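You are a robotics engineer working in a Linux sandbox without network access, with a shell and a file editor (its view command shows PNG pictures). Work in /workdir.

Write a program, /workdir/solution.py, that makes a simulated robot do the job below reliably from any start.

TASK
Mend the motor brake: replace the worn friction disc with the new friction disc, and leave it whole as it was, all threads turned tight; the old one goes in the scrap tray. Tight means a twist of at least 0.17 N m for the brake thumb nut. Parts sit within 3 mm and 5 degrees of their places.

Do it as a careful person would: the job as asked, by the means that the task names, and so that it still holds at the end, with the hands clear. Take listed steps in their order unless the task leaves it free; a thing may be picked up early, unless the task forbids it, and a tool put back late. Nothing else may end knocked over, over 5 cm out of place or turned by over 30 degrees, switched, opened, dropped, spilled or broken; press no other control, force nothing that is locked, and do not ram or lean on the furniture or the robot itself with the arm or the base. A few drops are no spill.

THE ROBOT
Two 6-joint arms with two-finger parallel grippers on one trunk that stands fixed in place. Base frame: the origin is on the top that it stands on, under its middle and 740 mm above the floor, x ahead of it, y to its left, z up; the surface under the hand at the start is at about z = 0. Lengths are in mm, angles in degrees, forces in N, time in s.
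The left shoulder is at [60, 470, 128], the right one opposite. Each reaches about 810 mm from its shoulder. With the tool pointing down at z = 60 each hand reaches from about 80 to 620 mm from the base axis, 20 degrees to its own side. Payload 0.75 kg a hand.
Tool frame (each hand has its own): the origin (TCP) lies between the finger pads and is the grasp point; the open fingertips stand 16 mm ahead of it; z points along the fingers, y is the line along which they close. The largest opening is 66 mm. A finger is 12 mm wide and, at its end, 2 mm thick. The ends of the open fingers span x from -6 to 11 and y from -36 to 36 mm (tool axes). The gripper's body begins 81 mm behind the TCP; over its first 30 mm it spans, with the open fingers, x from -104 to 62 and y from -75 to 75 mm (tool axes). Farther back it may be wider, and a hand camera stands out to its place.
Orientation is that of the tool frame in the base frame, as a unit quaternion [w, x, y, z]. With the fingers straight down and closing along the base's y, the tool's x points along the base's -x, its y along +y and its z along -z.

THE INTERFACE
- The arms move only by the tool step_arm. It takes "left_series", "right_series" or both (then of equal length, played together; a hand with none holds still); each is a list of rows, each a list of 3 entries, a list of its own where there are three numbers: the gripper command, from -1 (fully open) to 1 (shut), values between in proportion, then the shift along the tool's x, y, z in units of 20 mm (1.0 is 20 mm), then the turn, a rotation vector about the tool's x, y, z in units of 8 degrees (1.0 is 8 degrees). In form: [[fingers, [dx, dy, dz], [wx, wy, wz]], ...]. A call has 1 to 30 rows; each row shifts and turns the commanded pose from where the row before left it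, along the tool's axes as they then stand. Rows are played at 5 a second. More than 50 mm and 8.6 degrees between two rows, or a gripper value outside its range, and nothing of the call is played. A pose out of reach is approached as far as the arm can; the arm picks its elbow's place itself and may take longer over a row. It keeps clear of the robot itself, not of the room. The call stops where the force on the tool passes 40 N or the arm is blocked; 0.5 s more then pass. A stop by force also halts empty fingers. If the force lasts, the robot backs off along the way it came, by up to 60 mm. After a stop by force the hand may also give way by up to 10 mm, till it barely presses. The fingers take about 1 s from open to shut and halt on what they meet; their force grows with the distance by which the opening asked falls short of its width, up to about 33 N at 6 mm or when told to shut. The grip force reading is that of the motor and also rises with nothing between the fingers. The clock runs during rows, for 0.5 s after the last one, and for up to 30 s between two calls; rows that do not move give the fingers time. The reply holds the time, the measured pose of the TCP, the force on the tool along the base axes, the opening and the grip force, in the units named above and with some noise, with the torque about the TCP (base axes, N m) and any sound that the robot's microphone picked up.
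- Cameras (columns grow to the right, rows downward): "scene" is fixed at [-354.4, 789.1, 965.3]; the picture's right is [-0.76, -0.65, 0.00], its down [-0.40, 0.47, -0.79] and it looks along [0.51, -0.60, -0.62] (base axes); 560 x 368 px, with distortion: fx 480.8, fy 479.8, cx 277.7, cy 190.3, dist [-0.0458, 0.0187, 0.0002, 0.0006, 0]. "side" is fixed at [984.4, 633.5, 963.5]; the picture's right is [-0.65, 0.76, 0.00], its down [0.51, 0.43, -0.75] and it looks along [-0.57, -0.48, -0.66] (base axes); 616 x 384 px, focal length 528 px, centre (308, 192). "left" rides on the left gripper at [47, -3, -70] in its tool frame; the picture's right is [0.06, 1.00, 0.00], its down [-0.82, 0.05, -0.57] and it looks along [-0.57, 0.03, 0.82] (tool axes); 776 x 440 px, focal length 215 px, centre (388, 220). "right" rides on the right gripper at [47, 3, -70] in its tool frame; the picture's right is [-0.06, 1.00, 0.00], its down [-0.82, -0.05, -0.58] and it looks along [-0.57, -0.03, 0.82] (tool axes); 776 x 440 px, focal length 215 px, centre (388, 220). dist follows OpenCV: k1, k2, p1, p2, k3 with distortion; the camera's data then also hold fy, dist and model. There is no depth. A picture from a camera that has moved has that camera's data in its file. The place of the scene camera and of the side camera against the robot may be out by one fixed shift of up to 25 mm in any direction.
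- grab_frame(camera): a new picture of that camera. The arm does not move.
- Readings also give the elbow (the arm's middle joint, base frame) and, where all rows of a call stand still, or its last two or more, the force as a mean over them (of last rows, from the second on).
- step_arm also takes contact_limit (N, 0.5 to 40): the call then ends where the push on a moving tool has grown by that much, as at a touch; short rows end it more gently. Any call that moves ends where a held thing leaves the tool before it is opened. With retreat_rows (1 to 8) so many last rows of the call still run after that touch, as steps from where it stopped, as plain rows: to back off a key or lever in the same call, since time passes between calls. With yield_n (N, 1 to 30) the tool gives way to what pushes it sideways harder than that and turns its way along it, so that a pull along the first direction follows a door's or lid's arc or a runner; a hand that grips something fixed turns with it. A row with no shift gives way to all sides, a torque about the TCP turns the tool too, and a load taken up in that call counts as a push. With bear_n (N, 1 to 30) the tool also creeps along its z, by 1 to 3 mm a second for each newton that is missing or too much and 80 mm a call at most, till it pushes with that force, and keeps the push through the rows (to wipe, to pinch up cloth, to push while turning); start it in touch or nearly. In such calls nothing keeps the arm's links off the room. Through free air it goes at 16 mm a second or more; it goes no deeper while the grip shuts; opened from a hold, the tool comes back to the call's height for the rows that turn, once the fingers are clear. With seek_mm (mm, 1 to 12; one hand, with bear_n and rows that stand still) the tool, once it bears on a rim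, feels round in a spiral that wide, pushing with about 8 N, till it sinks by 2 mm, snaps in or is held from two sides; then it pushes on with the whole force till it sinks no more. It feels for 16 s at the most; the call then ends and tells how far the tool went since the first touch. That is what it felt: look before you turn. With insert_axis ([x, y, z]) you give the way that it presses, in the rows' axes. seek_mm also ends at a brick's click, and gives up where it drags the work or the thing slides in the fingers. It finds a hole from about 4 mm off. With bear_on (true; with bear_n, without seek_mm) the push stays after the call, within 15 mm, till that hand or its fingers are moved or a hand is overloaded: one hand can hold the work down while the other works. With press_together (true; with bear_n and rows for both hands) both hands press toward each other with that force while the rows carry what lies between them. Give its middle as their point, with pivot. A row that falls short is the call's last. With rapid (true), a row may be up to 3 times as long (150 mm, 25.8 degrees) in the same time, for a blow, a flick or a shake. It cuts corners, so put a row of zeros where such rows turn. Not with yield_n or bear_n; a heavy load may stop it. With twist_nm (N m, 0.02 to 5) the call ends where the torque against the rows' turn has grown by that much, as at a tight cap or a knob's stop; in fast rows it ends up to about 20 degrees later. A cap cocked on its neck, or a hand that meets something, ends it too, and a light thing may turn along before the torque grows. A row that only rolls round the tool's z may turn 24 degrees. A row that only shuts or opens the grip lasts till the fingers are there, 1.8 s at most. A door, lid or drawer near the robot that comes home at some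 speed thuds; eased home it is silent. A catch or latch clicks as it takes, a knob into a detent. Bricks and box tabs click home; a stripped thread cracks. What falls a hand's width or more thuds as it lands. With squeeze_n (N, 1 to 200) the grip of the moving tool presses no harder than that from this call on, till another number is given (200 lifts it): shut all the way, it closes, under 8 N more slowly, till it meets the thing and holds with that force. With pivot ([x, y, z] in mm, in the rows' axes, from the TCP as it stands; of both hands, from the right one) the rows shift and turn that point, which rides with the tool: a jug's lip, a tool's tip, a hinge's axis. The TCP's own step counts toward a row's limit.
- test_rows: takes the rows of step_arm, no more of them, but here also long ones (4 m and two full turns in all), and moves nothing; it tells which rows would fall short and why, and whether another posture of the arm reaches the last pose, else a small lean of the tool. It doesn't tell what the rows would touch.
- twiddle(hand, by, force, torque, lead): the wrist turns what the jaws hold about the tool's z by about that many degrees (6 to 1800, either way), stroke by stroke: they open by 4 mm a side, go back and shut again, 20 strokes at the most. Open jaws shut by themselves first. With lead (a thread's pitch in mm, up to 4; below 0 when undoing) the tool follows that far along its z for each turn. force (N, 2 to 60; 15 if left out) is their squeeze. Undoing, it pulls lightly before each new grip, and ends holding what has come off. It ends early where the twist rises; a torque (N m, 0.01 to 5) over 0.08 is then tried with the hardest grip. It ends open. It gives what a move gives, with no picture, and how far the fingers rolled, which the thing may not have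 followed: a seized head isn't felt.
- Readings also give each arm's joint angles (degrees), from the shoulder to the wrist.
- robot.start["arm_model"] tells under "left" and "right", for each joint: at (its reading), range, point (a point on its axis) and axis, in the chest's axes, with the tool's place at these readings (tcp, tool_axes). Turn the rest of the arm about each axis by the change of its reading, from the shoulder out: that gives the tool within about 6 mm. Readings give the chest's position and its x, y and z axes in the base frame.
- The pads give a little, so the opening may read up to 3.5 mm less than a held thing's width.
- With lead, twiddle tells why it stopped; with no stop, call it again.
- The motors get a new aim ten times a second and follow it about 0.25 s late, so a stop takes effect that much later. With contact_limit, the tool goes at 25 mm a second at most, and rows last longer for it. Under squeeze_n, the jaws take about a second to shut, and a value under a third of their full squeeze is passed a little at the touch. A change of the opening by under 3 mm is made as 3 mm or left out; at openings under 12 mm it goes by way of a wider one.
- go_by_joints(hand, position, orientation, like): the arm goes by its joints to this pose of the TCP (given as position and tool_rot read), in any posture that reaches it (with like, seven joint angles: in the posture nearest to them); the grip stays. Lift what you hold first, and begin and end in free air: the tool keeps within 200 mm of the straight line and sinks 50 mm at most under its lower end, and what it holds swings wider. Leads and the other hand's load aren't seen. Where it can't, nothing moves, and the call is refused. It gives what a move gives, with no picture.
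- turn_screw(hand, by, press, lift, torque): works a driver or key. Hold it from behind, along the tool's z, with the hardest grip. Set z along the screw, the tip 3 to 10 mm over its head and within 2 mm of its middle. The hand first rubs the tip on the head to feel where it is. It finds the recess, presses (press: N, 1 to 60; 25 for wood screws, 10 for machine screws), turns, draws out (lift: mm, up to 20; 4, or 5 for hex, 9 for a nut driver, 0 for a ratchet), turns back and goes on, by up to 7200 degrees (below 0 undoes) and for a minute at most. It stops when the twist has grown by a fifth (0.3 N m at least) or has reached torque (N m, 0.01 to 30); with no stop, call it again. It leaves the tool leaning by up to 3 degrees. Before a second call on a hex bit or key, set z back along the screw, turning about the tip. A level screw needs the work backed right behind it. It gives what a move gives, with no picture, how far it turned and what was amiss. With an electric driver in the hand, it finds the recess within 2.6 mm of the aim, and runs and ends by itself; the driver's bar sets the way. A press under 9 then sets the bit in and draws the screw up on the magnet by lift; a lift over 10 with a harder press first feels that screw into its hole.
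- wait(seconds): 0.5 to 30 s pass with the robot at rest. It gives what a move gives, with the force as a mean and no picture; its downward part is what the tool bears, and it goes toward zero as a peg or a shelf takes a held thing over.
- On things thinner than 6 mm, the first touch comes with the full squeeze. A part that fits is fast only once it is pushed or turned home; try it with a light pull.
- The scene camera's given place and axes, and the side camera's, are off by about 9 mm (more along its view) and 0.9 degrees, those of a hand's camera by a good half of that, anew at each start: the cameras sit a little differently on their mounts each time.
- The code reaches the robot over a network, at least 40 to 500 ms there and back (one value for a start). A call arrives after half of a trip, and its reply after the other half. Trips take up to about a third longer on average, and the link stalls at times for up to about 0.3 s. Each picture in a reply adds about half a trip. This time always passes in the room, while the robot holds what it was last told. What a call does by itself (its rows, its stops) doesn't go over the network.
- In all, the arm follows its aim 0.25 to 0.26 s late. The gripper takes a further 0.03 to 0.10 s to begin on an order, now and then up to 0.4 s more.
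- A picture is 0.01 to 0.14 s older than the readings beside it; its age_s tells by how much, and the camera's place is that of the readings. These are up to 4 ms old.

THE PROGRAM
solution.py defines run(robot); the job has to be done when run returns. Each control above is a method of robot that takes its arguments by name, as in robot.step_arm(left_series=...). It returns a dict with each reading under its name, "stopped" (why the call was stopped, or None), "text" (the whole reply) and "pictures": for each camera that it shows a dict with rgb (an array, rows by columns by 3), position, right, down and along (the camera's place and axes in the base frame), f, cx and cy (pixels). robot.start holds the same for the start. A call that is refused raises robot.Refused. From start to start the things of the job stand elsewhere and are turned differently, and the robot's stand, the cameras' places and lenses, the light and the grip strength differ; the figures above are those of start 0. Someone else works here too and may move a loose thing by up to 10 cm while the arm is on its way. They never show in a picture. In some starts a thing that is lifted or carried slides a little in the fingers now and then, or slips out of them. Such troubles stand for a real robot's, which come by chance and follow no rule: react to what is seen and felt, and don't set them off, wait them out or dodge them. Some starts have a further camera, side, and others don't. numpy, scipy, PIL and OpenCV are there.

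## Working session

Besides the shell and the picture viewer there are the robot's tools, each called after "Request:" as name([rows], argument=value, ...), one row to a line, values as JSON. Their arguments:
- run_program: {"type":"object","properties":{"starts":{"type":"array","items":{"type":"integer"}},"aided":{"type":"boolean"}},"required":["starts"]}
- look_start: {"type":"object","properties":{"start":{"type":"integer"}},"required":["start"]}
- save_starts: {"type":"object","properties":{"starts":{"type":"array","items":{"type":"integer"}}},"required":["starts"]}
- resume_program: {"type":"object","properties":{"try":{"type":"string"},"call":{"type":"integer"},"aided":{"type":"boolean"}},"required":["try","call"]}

Start 0 reads:
time_s: 0.0
left_position: [273.4, 97.7, 303.7]
left_tool_rot: [-0.003, 0.001, 1.0, 0.006]
left_ft_force: [0.1, 0.1, 0.1]
left_ft_torque: [-0.02, -0.03, -0.02]
left_width: 66.0
left_finger_force: 0.1
left_joint angles: [60.2, 18.7, 0.0, 49.7, 0.0, 112.4, 60.0]
left_elbow: [135.9, 337.9, 393.0]
right_position: [265.2, -117.0, 304.0]
right_tool_rot: [-0.002, 0.0, 1.0, -0.004]
right_ft_force: [-0.2, -0.4, 0.9]
right_ft_torque: [-0.03, 0.06, 0.02]
right_width: 66.0
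right_finger_force: 0.0
right_joint angles: [59.8, 13.2, 0.0, 57.8, -0.1, 109.6, 59.7]
right_elbow: [124.0, -360.9, 406.1]
chest position: [-0.0, 0.1, 128.2]
chest axes: [[1.0, 0.0, 0.0], [0.0, 1.0, 0.0], [0.0, 0.0, 1.0]]
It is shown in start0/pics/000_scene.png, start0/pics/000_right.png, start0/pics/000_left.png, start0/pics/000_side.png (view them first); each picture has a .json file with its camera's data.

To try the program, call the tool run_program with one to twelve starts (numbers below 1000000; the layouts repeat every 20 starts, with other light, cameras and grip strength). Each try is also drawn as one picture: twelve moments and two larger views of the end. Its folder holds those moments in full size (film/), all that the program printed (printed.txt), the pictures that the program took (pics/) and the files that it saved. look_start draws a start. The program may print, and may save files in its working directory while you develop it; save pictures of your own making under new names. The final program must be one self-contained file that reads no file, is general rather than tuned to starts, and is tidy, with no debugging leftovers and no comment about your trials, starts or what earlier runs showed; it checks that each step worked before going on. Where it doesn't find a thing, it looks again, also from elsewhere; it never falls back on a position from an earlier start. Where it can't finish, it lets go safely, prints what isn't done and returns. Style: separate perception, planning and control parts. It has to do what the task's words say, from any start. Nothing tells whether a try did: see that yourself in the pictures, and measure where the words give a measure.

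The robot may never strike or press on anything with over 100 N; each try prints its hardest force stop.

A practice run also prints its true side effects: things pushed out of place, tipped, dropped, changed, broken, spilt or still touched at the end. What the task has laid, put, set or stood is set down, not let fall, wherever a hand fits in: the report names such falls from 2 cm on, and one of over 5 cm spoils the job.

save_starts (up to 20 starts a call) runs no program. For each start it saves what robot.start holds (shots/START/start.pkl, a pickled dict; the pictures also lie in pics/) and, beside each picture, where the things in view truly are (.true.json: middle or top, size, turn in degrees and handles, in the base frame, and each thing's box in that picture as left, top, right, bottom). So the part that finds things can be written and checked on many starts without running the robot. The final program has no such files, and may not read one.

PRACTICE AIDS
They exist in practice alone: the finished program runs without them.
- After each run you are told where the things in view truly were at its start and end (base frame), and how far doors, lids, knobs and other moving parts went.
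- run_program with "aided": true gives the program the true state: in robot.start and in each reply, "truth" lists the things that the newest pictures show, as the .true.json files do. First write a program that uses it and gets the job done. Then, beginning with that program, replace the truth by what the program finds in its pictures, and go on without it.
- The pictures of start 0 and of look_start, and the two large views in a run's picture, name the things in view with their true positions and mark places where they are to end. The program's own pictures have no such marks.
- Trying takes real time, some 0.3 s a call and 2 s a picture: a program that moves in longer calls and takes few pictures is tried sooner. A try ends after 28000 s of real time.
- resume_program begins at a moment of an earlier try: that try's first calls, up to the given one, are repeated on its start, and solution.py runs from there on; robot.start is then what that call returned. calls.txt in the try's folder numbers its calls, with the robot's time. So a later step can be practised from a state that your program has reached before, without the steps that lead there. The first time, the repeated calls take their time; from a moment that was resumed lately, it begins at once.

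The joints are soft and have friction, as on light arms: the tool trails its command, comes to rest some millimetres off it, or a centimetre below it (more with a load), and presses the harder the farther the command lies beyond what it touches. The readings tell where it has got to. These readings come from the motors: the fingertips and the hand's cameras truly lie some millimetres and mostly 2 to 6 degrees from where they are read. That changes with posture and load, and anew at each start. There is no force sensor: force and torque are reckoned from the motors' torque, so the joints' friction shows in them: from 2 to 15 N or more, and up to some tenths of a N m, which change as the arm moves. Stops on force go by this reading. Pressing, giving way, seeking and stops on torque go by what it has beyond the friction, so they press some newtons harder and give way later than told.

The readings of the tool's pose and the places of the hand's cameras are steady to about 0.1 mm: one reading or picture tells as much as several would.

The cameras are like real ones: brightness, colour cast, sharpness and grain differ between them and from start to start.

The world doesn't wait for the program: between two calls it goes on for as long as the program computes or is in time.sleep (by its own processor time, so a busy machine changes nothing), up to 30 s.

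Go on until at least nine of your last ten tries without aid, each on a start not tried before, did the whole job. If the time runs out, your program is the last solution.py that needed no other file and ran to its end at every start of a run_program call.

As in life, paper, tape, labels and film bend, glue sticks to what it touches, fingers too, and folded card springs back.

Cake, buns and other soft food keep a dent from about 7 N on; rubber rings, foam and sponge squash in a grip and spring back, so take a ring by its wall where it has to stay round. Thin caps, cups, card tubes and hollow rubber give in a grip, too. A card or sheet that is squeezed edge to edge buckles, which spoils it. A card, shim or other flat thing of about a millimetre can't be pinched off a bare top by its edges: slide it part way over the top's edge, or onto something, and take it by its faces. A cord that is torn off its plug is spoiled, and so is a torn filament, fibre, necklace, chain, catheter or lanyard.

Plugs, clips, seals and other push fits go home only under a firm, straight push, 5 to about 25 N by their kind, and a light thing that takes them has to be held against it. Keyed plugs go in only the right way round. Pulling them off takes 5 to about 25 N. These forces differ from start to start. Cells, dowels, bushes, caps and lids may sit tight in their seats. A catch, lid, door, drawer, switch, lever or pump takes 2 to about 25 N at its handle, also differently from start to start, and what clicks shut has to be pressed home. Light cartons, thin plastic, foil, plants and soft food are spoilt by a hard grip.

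```bash
cd /workdir; ls -laR . | head -50; cat start0/pics/*.json; nproc; free -g; python3 -c "import sys; print(sys.version)"; pip list 2>/dev/null
```

```text
.:
total 16
drwxr-xr-x  4 agent agent 4096 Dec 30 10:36 .
drwxr-xr-x 22 root  root  4096 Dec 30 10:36 ..
drwxr-xr-x  2 agent agent 4096 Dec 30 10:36 pics
drwxr-xr-x  3 agent agent 4096 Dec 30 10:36 start0

./pics:
total 8
drwxr-xr-x 2 agent agent 4096 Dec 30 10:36 .
drwxr-xr-x 4 agent agent 4096 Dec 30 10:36 ..

./start0:
total 12
drwxr-xr-x 3 agent agent 4096 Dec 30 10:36 .
drwxr-xr-x 4 agent agent 4096 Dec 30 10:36 ..
drwxr-xr-x 2 agent agent 4096 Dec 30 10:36 pics

./start0/pics:
total 1648
drwxr-xr-x 2 agent agent   4096 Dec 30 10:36 .
drwxr-xr-x 3 agent agent   4096 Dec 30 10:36 ..
-rw-r--r-- 1 agent agent    192 Jan  1  1970 000_left.json
-rw-r--r-- 1 agent agent 496194 Jan  1  1970 000_left.png
-rw-r--r-- 1 agent agent    197 Jan  1  1970 000_right.json
-rw-r--r-- 1 agent agent 478383 Jan  1  1970 000_right.png
-rw-r--r-- 1 agent agent    274 Jan  1  1970 000_scene.json
-rw-r--r-- 1 agent agent 342664 Jan  1  1970 000_scene.png
-rw-r--r-- 1 agent agent    194 Jan  1  1970 000_side.json
-rw-r--r-- 1 agent agent 339480 Jan  1  1970 000_side.png
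{"position": [226.6, 94.6, 373.7], "right": [-0.0583, 0.9982, 0.012], "down": [0.8208, 0.0411, 0.5696], "along": [0.5681, 0.043, -0.8218], "f": 214.7, "cx": 388.0, "cy": 220.0, "age_s": 0.053}{"position": [218.0, -113.3, 374.0], "right": [0.0577, 0.9983, -0.0102], "down": [0.8191, -0.0415, 0.5722], "along": [0.5707, -0.0414, -0.8201], "f": 214.7, "cx": 388.0, "cy": 220.0, "age_s": 0.04}{"position": [-354.4, 789.1, 965.3], "right": [-0.7611, -0.6486, 0.0], "down": [-0.3995, 0.4688, -0.7878], "along": [0.511, -0.5996, -0.6159], "f": 480.8, "cx": 277.7, "cy": 190.3, "fy": 479.8, "dist": [-0.0458, 0.0187, 0.0002, 0.0006, 0], "model": "radial", "age_s": 0.052}{"position": [984.4, 633.5, 963.5], "right": [-0.647, 0.7625, 0.0], "down": [0.5057, 0.4291, -0.7485], "along": [-0.5707, -0.4842, -0.6632], "f": 527.5, "cx": 308.0, "cy": 192.0, "age_s": 0.025}2
               total        used        free      shared  buff/cache   available
Mem:               3           0           3           0           0           3
Swap:              0           0           0
3.13.15 (main, Aug  5 2026, 12:25:43) [GCC 15.3.0]
```

View /workdir/start0/pics/000_scene.png

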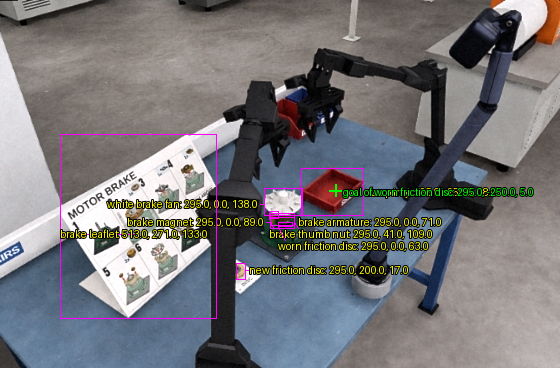

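View /workdir/start0/pics/000_right.png

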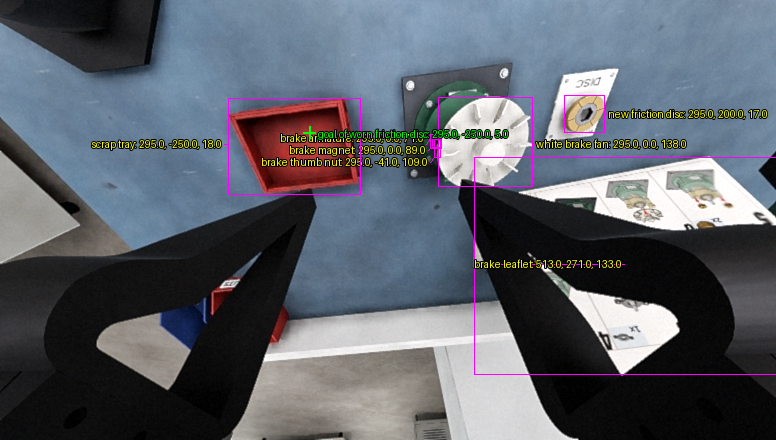

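View /workdir/start0/pics/000_left.png

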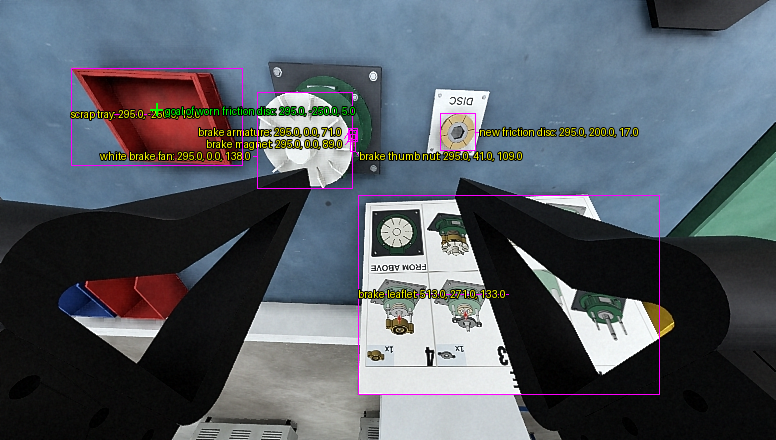

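View /workdir/start0/pics/000_side.png

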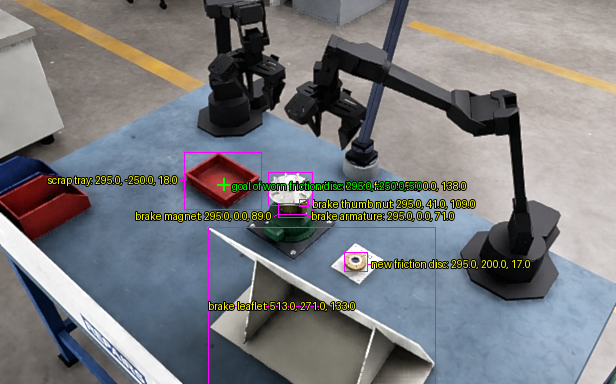

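Request:
save_starts(starts=[0,1,2,3,4,5,6,7,8,9,10,11,12,13,14,15,16,17,18,19])

```text
shots/0: start.pkl, pics/000_scene.true.json, pics/000_right.true.json, pics/000_left.true.json, pics/000_side.true.json
shots/1: start.pkl, pics/000_scene.true.json, pics/000_right.true.json, pics/000_left.true.json, pics/000_side.true.json
shots/2: start.pkl, pics/000_scene.true.json, pics/000_right.true.json, pics/000_left.true.json, pics/000_side.true.json
shots/3: start.pkl, pics/000_scene.true.json, pics/000_right.true.json, pics/000_left.true.json, pics/000_side.true.json
shots/4: start.pkl, pics/000_scene.true.json, pics/000_right.true.json, pics/000_left.true.json, pics/000_side.true.json
shots/5: start.pkl, pics/000_scene.true.json, pics/000_right.true.json, pics/000_left.true.json, pics/000_side.true.json
shots/6: start.pkl, pics/000_scene.true.json, pics/000_right.true.json, pics/000_left.true.json, pics/000_side.true.json
shots/7: start.pkl, pics/000_scene.true.json, pics/000_right.true.json, pics/000_left.true.json, pics/000_side.true.json
shots/8: start.pkl, pics/000_scene.true.json, pics/000_right.true.json, pics/000_left.true.json, pics/000_side.true.json
shots/9: start.pkl, pics/000_scene.true.json, pics/000_right.true.json, pics/000_left.true.json, pics/000_side.true.json
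shots/10: start.pkl, pics/000_scene.true.json, pics/000_right.true.json, pics/000_left.true.json, pics/000_side.true.json
shots/11: start.pkl, pics/000_scene.true.json, pics/000_right.true.json, pics/000_left.true.json, pics/000_side.true.json
shots/12: start.pkl, pics/000_scene.true.json, pics/000_right.true.json, pics/000_left.true.json, pics/000_side.true.json
shots/13: start.pkl, pics/000_scene.true.json, pics/000_right.true.json, pics/000_left.true.json, pics/000_side.true.json
shots/14: start.pkl, pics/000_scene.true.json, pics/000_right.true.json, pics/000_left.true.json, pics/000_side.true.json
shots/15: start.pkl, pics/000_scene.true.json, pics/000_right.true.json, pics/000_left.true.json, pics/000_side.true.json
shots/16: start.pkl, pics/000_scene.true.json, pics/000_right.true.json, pics/000_left.true.json, pics/000_side.true.json
shots/17: start.pkl, pics/000_scene.true.json, pics/000_right.true.json, pics/000_left.true.json, pics/000_side.true.json
shots/18: start.pkl, pics/000_scene.true.json, pics/000_right.true.json, pics/000_left.true.json, pics/000_side.true.json
shots/19: start.pkl, pics/000_scene.true.json, pics/000_right.true.json, pics/000_left.true.json, pics/000_side.true.json
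```

```bash
cd /workdir; ls -R shots/0; for f in shots/0/pics/*.true.json; do echo $f; cat $f; echo; done; python3 -c "
import pickle
d=pickle.load(open('shots/0/start.pkl','rb'))
for k,v in d.items():
    if k!='pictures': print(k, repr(v))
for k,v in d['pictures'].items():
    print(k,{a:(b if a!='rgb' else b.shape) for a,b in v.items()})
"; python3 -c "
import numpy,scipy,cv2,PIL; print(numpy.__version__,scipy.__version__,cv2.__version__,PIL.__version__)"; python3 -c "import matplotlib; print(matplotlib.__version__)"; which gcc g++ cc
```

```text
shots/0:
pics
start.pkl

shots/0/pics:
000_left.json
000_left.png
000_left.true.json
000_right.json
000_right.png
000_right.true.json
000_scene.json
000_scene.png
000_scene.true.json
000_side.json
000_side.png
000_side.true.json
shots/0/pics/000_left.true.json
{"time_s": 0.0, "things": [{"name": "new friction disc", "centre": [295.0, 200.0, 17.0], "size": [52.0, 52.0, 9.0], "yaw": -76.0, "tilt": 0, "foot_top_z": [12.0, 21.0], "box": [440, 113, 475, 150]}, {"name": "brake armature", "centre": [295.0, 0.0, 71.0], "size": [101.0, 58.0, 8.0], "yaw": -90.0, "tilt": 0, "foot_top_z": [67.0, 75.0], "box": [348, 128, 357, 141]}, {"name": "brake magnet", "centre": [295.0, 0.0, 89.0], "size": [99.0, 58.0, 26.0], "yaw": -90.0, "tilt": 0, "foot_top_z": [76.0, 102.0], "box": [349, 130, 356, 139]}, {"name": "brake thumb nut", "centre": [295.0, 41.0, 109.0], "size": [24.0, 24.0, 14.0], "yaw": -90.0, "tilt": 0, "foot_top_z": [102.0, 116.0], "box": [350, 134, 355, 151]}, {"name": "brake thumb nut", "centre": [295.0, -41.0, 109.0], "size": [24.0, 24.0, 14.0], "yaw": -90.0, "tilt": 0, "foot_top_z": [102.0, 116.0]}, {"name": "white brake fan", "centre": [295.0, 0.0, 138.0], "size": [104.0, 104.0, 32.0], "yaw": -90.0, "tilt": 0, "foot_top_z": [122.0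, 154.0], "box": [257, 92, 352, 188]}, {"name": "worn friction disc", "centre": [295.0, 0.0, 63.0], "size": [52.0, 52.0, 9.0], "yaw": -90.0, "tilt": 0, "foot_top_z": [58.0, 67.0]}, {"name": "scrap", "top": [295.0, -250.0, 5.0], "size": [148.0, 108.0], "yaw": -90.0}, {"name": "scrap tray", "centre": [295.0, -250.0, 18.0], "size": [160.0, 120.0, 35.0], "yaw": -90.0, "tilt": 0, "foot_top_z": [0.0, 35.0], "box": [71, 68, 242, 165]}, {"name": "brake leaflet", "centre": [513.0, 271.0, 133.0], "size": [420.0, 193.0, 265.0], "yaw": -85.0, "tilt": 0, "foot_top_z": [0.0, 265.0], "box": [358, 195, 659, 394]}]}
shots/0/pics/000_right.true.json
{"time_s": 0.0, "things": [{"name": "new friction disc", "centre": [295.0, 200.0, 17.0], "size": [52.0, 52.0, 9.0], "yaw": -76.0, "tilt": 0, "foot_top_z": [12.0, 21.0], "box": [564, 95, 604, 132]}, {"name": "brake armature", "centre": [295.0, 0.0, 71.0], "size": [101.0, 58.0, 8.0], "yaw": -90.0, "tilt": 0, "foot_top_z": [67.0, 75.0], "box": [430, 134, 441, 148]}, {"name": "brake magnet", "centre": [295.0, 0.0, 89.0], "size": [99.0, 58.0, 26.0], "yaw": -90.0, "tilt": 0, "foot_top_z": [76.0, 102.0], "box": [432, 136, 441, 147]}, {"name": "brake thumb nut", "centre": [295.0, 41.0, 109.0], "size": [24.0, 24.0, 14.0], "yaw": -90.0, "tilt": 0, "foot_top_z": [102.0, 116.0]}, {"name": "brake thumb nut", "centre": [295.0, -41.0, 109.0], "size": [24.0, 24.0, 14.0], "yaw": -90.0, "tilt": 0, "foot_top_z": [102.0, 116.0], "box": [434, 139, 440, 157]}, {"name": "white brake fan", "centre": [295.0, 0.0, 138.0], "size": [104.0, 104.0, 32.0], "yaw": -90.0, "tilt": 0, "foot_top_z": [122.0, 154.0], "box": [438, 97, 532, 186]}, {"name": "worn friction disc", "centre": [295.0, 0.0, 63.0], "size": [52.0, 52.0, 9.0], "yaw": -90.0, "tilt": 0, "foot_top_z": [58.0, 67.0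]}, {"name": "scrap", "top": [295.0, -250.0, 5.0], "size": [148.0, 108.0], "yaw": -90.0}, {"name": "scrap tray", "centre": [295.0, -250.0, 18.0], "size": [160.0, 120.0, 35.0], "yaw": -90.0, "tilt": 0, "foot_top_z": [0.0, 35.0], "box": [228, 98, 360, 194]}, {"name": "brake leaflet", "centre": [513.0, 271.0, 133.0], "size": [420.0, 193.0, 265.0], "yaw": -85.0, "tilt": 0, "foot_top_z": [0.0, 265.0], "box": [474, 157, 776, 374]}]}
shots/0/pics/000_scene.true.json
{"time_s": 0.0, "things": [{"name": "new friction disc", "centre": [295.0, 200.0, 17.0], "size": [52.0, 52.0, 9.0], "yaw": -76.0, "tilt": 0, "foot_top_z": [12.0, 21.0], "box": [236, 263, 245, 279]}, {"name": "brake armature", "centre": [295.0, 0.0, 71.0], "size": [101.0, 58.0, 8.0], "yaw": -90.0, "tilt": 0, "foot_top_z": [67.0, 75.0], "box": [270, 217, 294, 228]}, {"name": "brake magnet", "centre": [295.0, 0.0, 89.0], "size": [99.0, 58.0, 26.0], "yaw": -90.0, "tilt": 0, "foot_top_z": [76.0, 102.0], "box": [270, 213, 294, 225]}, {"name": "brake thumb nut", "centre": [295.0, 41.0, 109.0], "size": [24.0, 24.0, 14.0], "yaw": -90.0, "tilt": 0, "foot_top_z": [102.0, 116.0], "box": [269, 211, 278, 218]}, {"name": "brake thumb nut", "centre": [295.0, -41.0, 109.0], "size": [24.0, 24.0, 14.0], "yaw": -90.0, "tilt": 0, "foot_top_z": [102.0, 116.0]}, {"name": "white brake fan", "centre": [295.0, 0.0, 138.0], "size": [104.0, 104.0, 32.0], "yaw": -90.0, "tilt": 0, "foot_top_z": [122.0, 154.0], "box": [264, 188, 302, 215]}, {"name": "worn friction disc", "centre": [295.0, 0.0, 63.0], "size": [52.0, 52.0, 9.0], "yaw": -90.0, "tilt": 0, "foot_top_z": [58.0, 67.0], "box": [278, 222, 292, 226]}, {"name": "scrap", "top": [295.0, -250.0, 5.0], "size": [148.0, 108.0], "yaw": -90.0}, {"name": "scrap tray", "centre": [295.0, -250.0, 18.0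], "size": [160.0, 120.0, 35.0], "yaw": -90.0, "tilt": 0, "foot_top_z": [0.0, 35.0], "box": [301, 168, 363, 215]}, {"name": "brake leaflet", "centre": [513.0, 271.0, 133.0], "size": [420.0, 193.0, 265.0], "yaw": -85.0, "tilt": 0, "foot_top_z": [0.0, 265.0], "box": [60, 134, 216, 318]}]}
shots/0/pics/000_side.true.json
{"time_s": 0.0, "things": [{"name": "new friction disc", "centre": [295.0, 200.0, 17.0], "size": [52.0, 52.0, 9.0], "yaw": -76.0, "tilt": 0, "foot_top_z": [12.0, 21.0], "box": [344, 252, 367, 271]}, {"name": "brake armature", "centre": [295.0, 0.0, 71.0], "size": [101.0, 58.0, 8.0], "yaw": -90.0, "tilt": 0, "foot_top_z": [67.0, 75.0], "box": [278, 205, 307, 217]}, {"name": "brake magnet", "centre": [295.0, 0.0, 89.0], "size": [99.0, 58.0, 26.0], "yaw": -90.0, "tilt": 0, "foot_top_z": [76.0, 102.0], "box": [278, 203, 307, 214]}, {"name": "brake thumb nut", "centre": [295.0, 41.0, 109.0], "size": [24.0, 24.0, 14.0], "yaw": -90.0, "tilt": 0, "foot_top_z": [102.0, 116.0], "box": [299, 199, 308, 206]}, {"name": "brake thumb nut", "centre": [295.0, -41.0, 109.0], "size": [24.0, 24.0, 14.0], "yaw": -90.0, "tilt": 0, "foot_top_z": [102.0, 116.0]}, {"name": "white brake fan", "centre": [295.0, 0.0, 138.0], "size": [104.0, 104.0, 32.0], "yaw": -90.0, "tilt": 0, "foot_top_z": [122.0, 154.0], "box": [268, 172, 312, 205]}, {"name": "worn friction disc", "centre": [295.0, 0.0, 63.0], "size": [52.0, 52.0, 9.0], "yaw": -90.0, "tilt": 0, "foot_top_z": [58.0, 67.0]}, {"name": "scrap", "top": [295.0, -250.0, 5.0], "size": [148.0, 108.0], "yaw": -90.0}, {"name": "scrap tray", "centre": [295.0, -250.0, 18.0], "size": [160.0, 120.0, 35.0], "yaw": -90.0, "tilt": 0, "foot_top_z": [0.0, 35.0], "box": [184, 152, 261, 209]}, {"name": "brake leaflet", "centre": [513.0, 271.0, 133.0],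 "size": [420.0, 193.0, 265.0], "yaw": -85.0, "tilt": 0, "foot_top_z": [0.0, 265.0], "box": [208, 227, 435, 384]}]}
stopped None
text 'time_s: 0.0\nleft_position: [273.4, 97.7, 303.7]\nleft_tool_rot: [-0.003, 0.001, 1.0, 0.006]\nleft_ft_force: [0.1, 0.1, 0.1]\nleft_ft_torque: [-0.02, -0.03, -0.02]\nleft_width: 66.0\nleft_finger_force: 0.1\nleft_joint angles: [60.2, 18.7, 0.0, 49.7, 0.0, 112.4, 60.0]\nleft_elbow: [135.9, 337.9, 393.0]\nright_position: [265.2, -117.0, 304.0]\nright_tool_rot: [-0.002, 0.0, 1.0, -0.004]\nright_ft_force: [-0.2, -0.4, 0.9]\nright_ft_torque: [-0.03, 0.06, 0.02]\nright_width: 66.0\nright_finger_force: 0.0\nright_joint angles: [59.8, 13.2, 0.0, 57.8, -0.1, 109.6, 59.7]\nright_elbow: [124.0, -360.9, 406.1]\nchest position: [-0.0, 0.1, 128.2]\nchest axes: [[1.0, 0.0, 0.0], [0.0, 1.0, 0.0], [0.0, 0.0, 1.0]]'
time_s 0.0
left_position [273.4, 97.7, 303.7]
left_tool_rot [-0.003, 0.001, 1.0, 0.006]
left_ft_force [0.1, 0.1, 0.1]
left_ft_torque [-0.02, -0.03, -0.02]
left_width 66.0
left_finger_force 0.1
left_joint angles [60.2, 18.7, 0.0, 49.7, 0.0, 112.4, 60.0]
left_elbow [135.9, 337.9, 393.0]
right_position [265.2, -117.0, 304.0]
right_tool_rot [-0.002, 0.0, 1.0, -0.004]
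right_ft_force [-0.2, -0.4, 0.9]
right_ft_torque [-0.03, 0.06, 0.02]
right_width 66.0
right_finger_force 0.0
right_joint angles [59.8, 13.2, 0.0, 57.8, -0.1, 109.6, 59.7]
right_elbow [124.0, -360.9, 406.1]
chest position [-0.0, 0.1, 128.2]
chest axes [[1.0, 0.0, 0.0], [0.0, 1.0, 0.0], [0.0, 0.0, 1.0]]
arm_model {'left': {'at': [60.18, 18.72, 0.01, 49.71, -0.03, 112.37, 59.98], 'range': [[-175.0, 175.0], [-104.0, 70.0], [0.0, 0.0], [2.0, 178.0], [-175.0, 175.0], [-105.0, 126.0], [-175.0, 175.0]], 'point': [[60.0, 470.0, -48.0], [60.0, 470.0, 0.0], [60.0, 470.0, 0.0], [135.9, 337.5, 265.0], [228.4, 176.2, 338.6], [274.7, 95.5, 375.3], [274.0, 96.8, 270.6]], 'axis': [[0.0, 0.0, -1.0], [0.8676, 0.4973, 0.0], [0.0, 0.0, 0.0], [0.8676, 0.4973, 0.0], [-0.4624, 0.8068, -0.3676], [0.8675, 0.4974, 0.0004], [0.0066, -0.0124, 0.9999]], 'slides': [False, False, False, False, False, False, False], 'tcp': [273.4, 97.9, 175.6], 'tool_axes': [[-1.0, 0.0026, 0.0058], [0.0026, 0.9999, 0.0123], [-0.0058, 0.0124, -0.9999]]}, 'right': {'at': [59.85, 13.23, 0.0, 57.81, -0.06, 109.56, 59.75], 'range': [[-175.0, 175.0], [-104.0, 70.0], [0.0, 0.0], [2.0, 178.0], [-175.0, 175.0], [-105.0, 126.0], [-175.0, 175.0]], 'point': [[60.0, -470.0, -48.0], [60.0, -470.0, 0.0], [60.0, -470.0, 0.0], [123.6, -360.5, 278.5], [218.6, -197.0, 343.5], [266.1, -115.2, 376.0], [265.7, -116.2, 271.2]], 'axis': [[0.0, 0.0, 1.0], [-0.8647, 0.5023, 0.0], [0.0, 0.0, 0.0], [-0.8647, 0.5023, 0.0], [0.475, 0.8177, 0.325], [-0.8645, 0.5026, -0.0011], [-0.0043, -0.0095, -0.9999]], 'slides': [False, False, False, False, False, False, False], 'tcp': [265.3, -117.1, 176.2], 'tool_axes': [[-1.0, -0.0005, 0.0035], [-0.0006, 1.0, -0.0095], [-0.0035, -0.0095, -0.9999]]}}
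scene {'position': array([-354.4,  789.1,  965.3]), 'right': array([-0.7611, -0.6486,  0.    ]), 'down': array([-0.3995,  0.4688, -0.7878]), 'along': array([ 0.511 , -0.5996, -0.6159]), 'f': 480.8, 'cx': 277.7, 'cy': 190.3, 'fy': 479.8, 'dist': array([-0.0458,  0.0187,  0.0002,  0.0006,  0.    ]), 'model': 'radial', 'age_s': 0.052, 'rgb': (368, 560, 3)}
right {'position': array([ 218. , -113.3,  374. ]), 'right': array([ 0.0577,  0.9983, -0.0102]), 'down': array([ 0.8191, -0.0415,  0.5722]), 'along': array([ 0.5707, -0.0414, -0.8201]), 'f': 214.7, 'cx': 388.0, 'cy': 220.0, 'age_s': 0.04, 'rgb': (440, 776, 3)}
left {'position': array([226.6,  94.6, 373.7]), 'right': array([-0.0583,  0.9982,  0.012 ]), 'down': array([0.8208, 0.0411, 0.5696]), 'along': array([ 0.5681,  0.043 , -0.8218]), 'f': 214.7, 'cx': 388.0, 'cy': 220.0, 'age_s': 0.053, 'rgb': (440, 776, 3)}
side {'position': array([984.4, 633.5, 963.5]), 'right': array([-0.647 ,  0.7625,  0.    ]), 'down': array([ 0.5057,  0.4291, -0.7485]), 'along': array([-0.5707, -0.4842, -0.6632]), 'f': 527.5, 'cx': 308.0, 'cy': 192.0, 'age_s': 0.025, 'rgb': (384, 616, 3)}
2.3.5 1.16.1 4.12.0 12.3.0Traceback (most recent call last):
  File "<string>", line 1, in <module>
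    import matplotlib; print(matplotlib.__version__)
    ^^^^^^^^^^^^^^^^^
ModuleNotFoundError: No module named 'matplotlib'
which: no gcc in (/usr/local/sbin:/usr/local/bin:/usr/sbin:/usr/bin:/sbin:/bin)
which: no g++ in (/usr/local/sbin:/usr/local/bin:/usr/sbin:/usr/bin:/sbin:/bin)
which: no cc in (/usr/local/sbin:/usr/local/bin:/usr/sbin:/usr/bin:/sbin:/bin)
```

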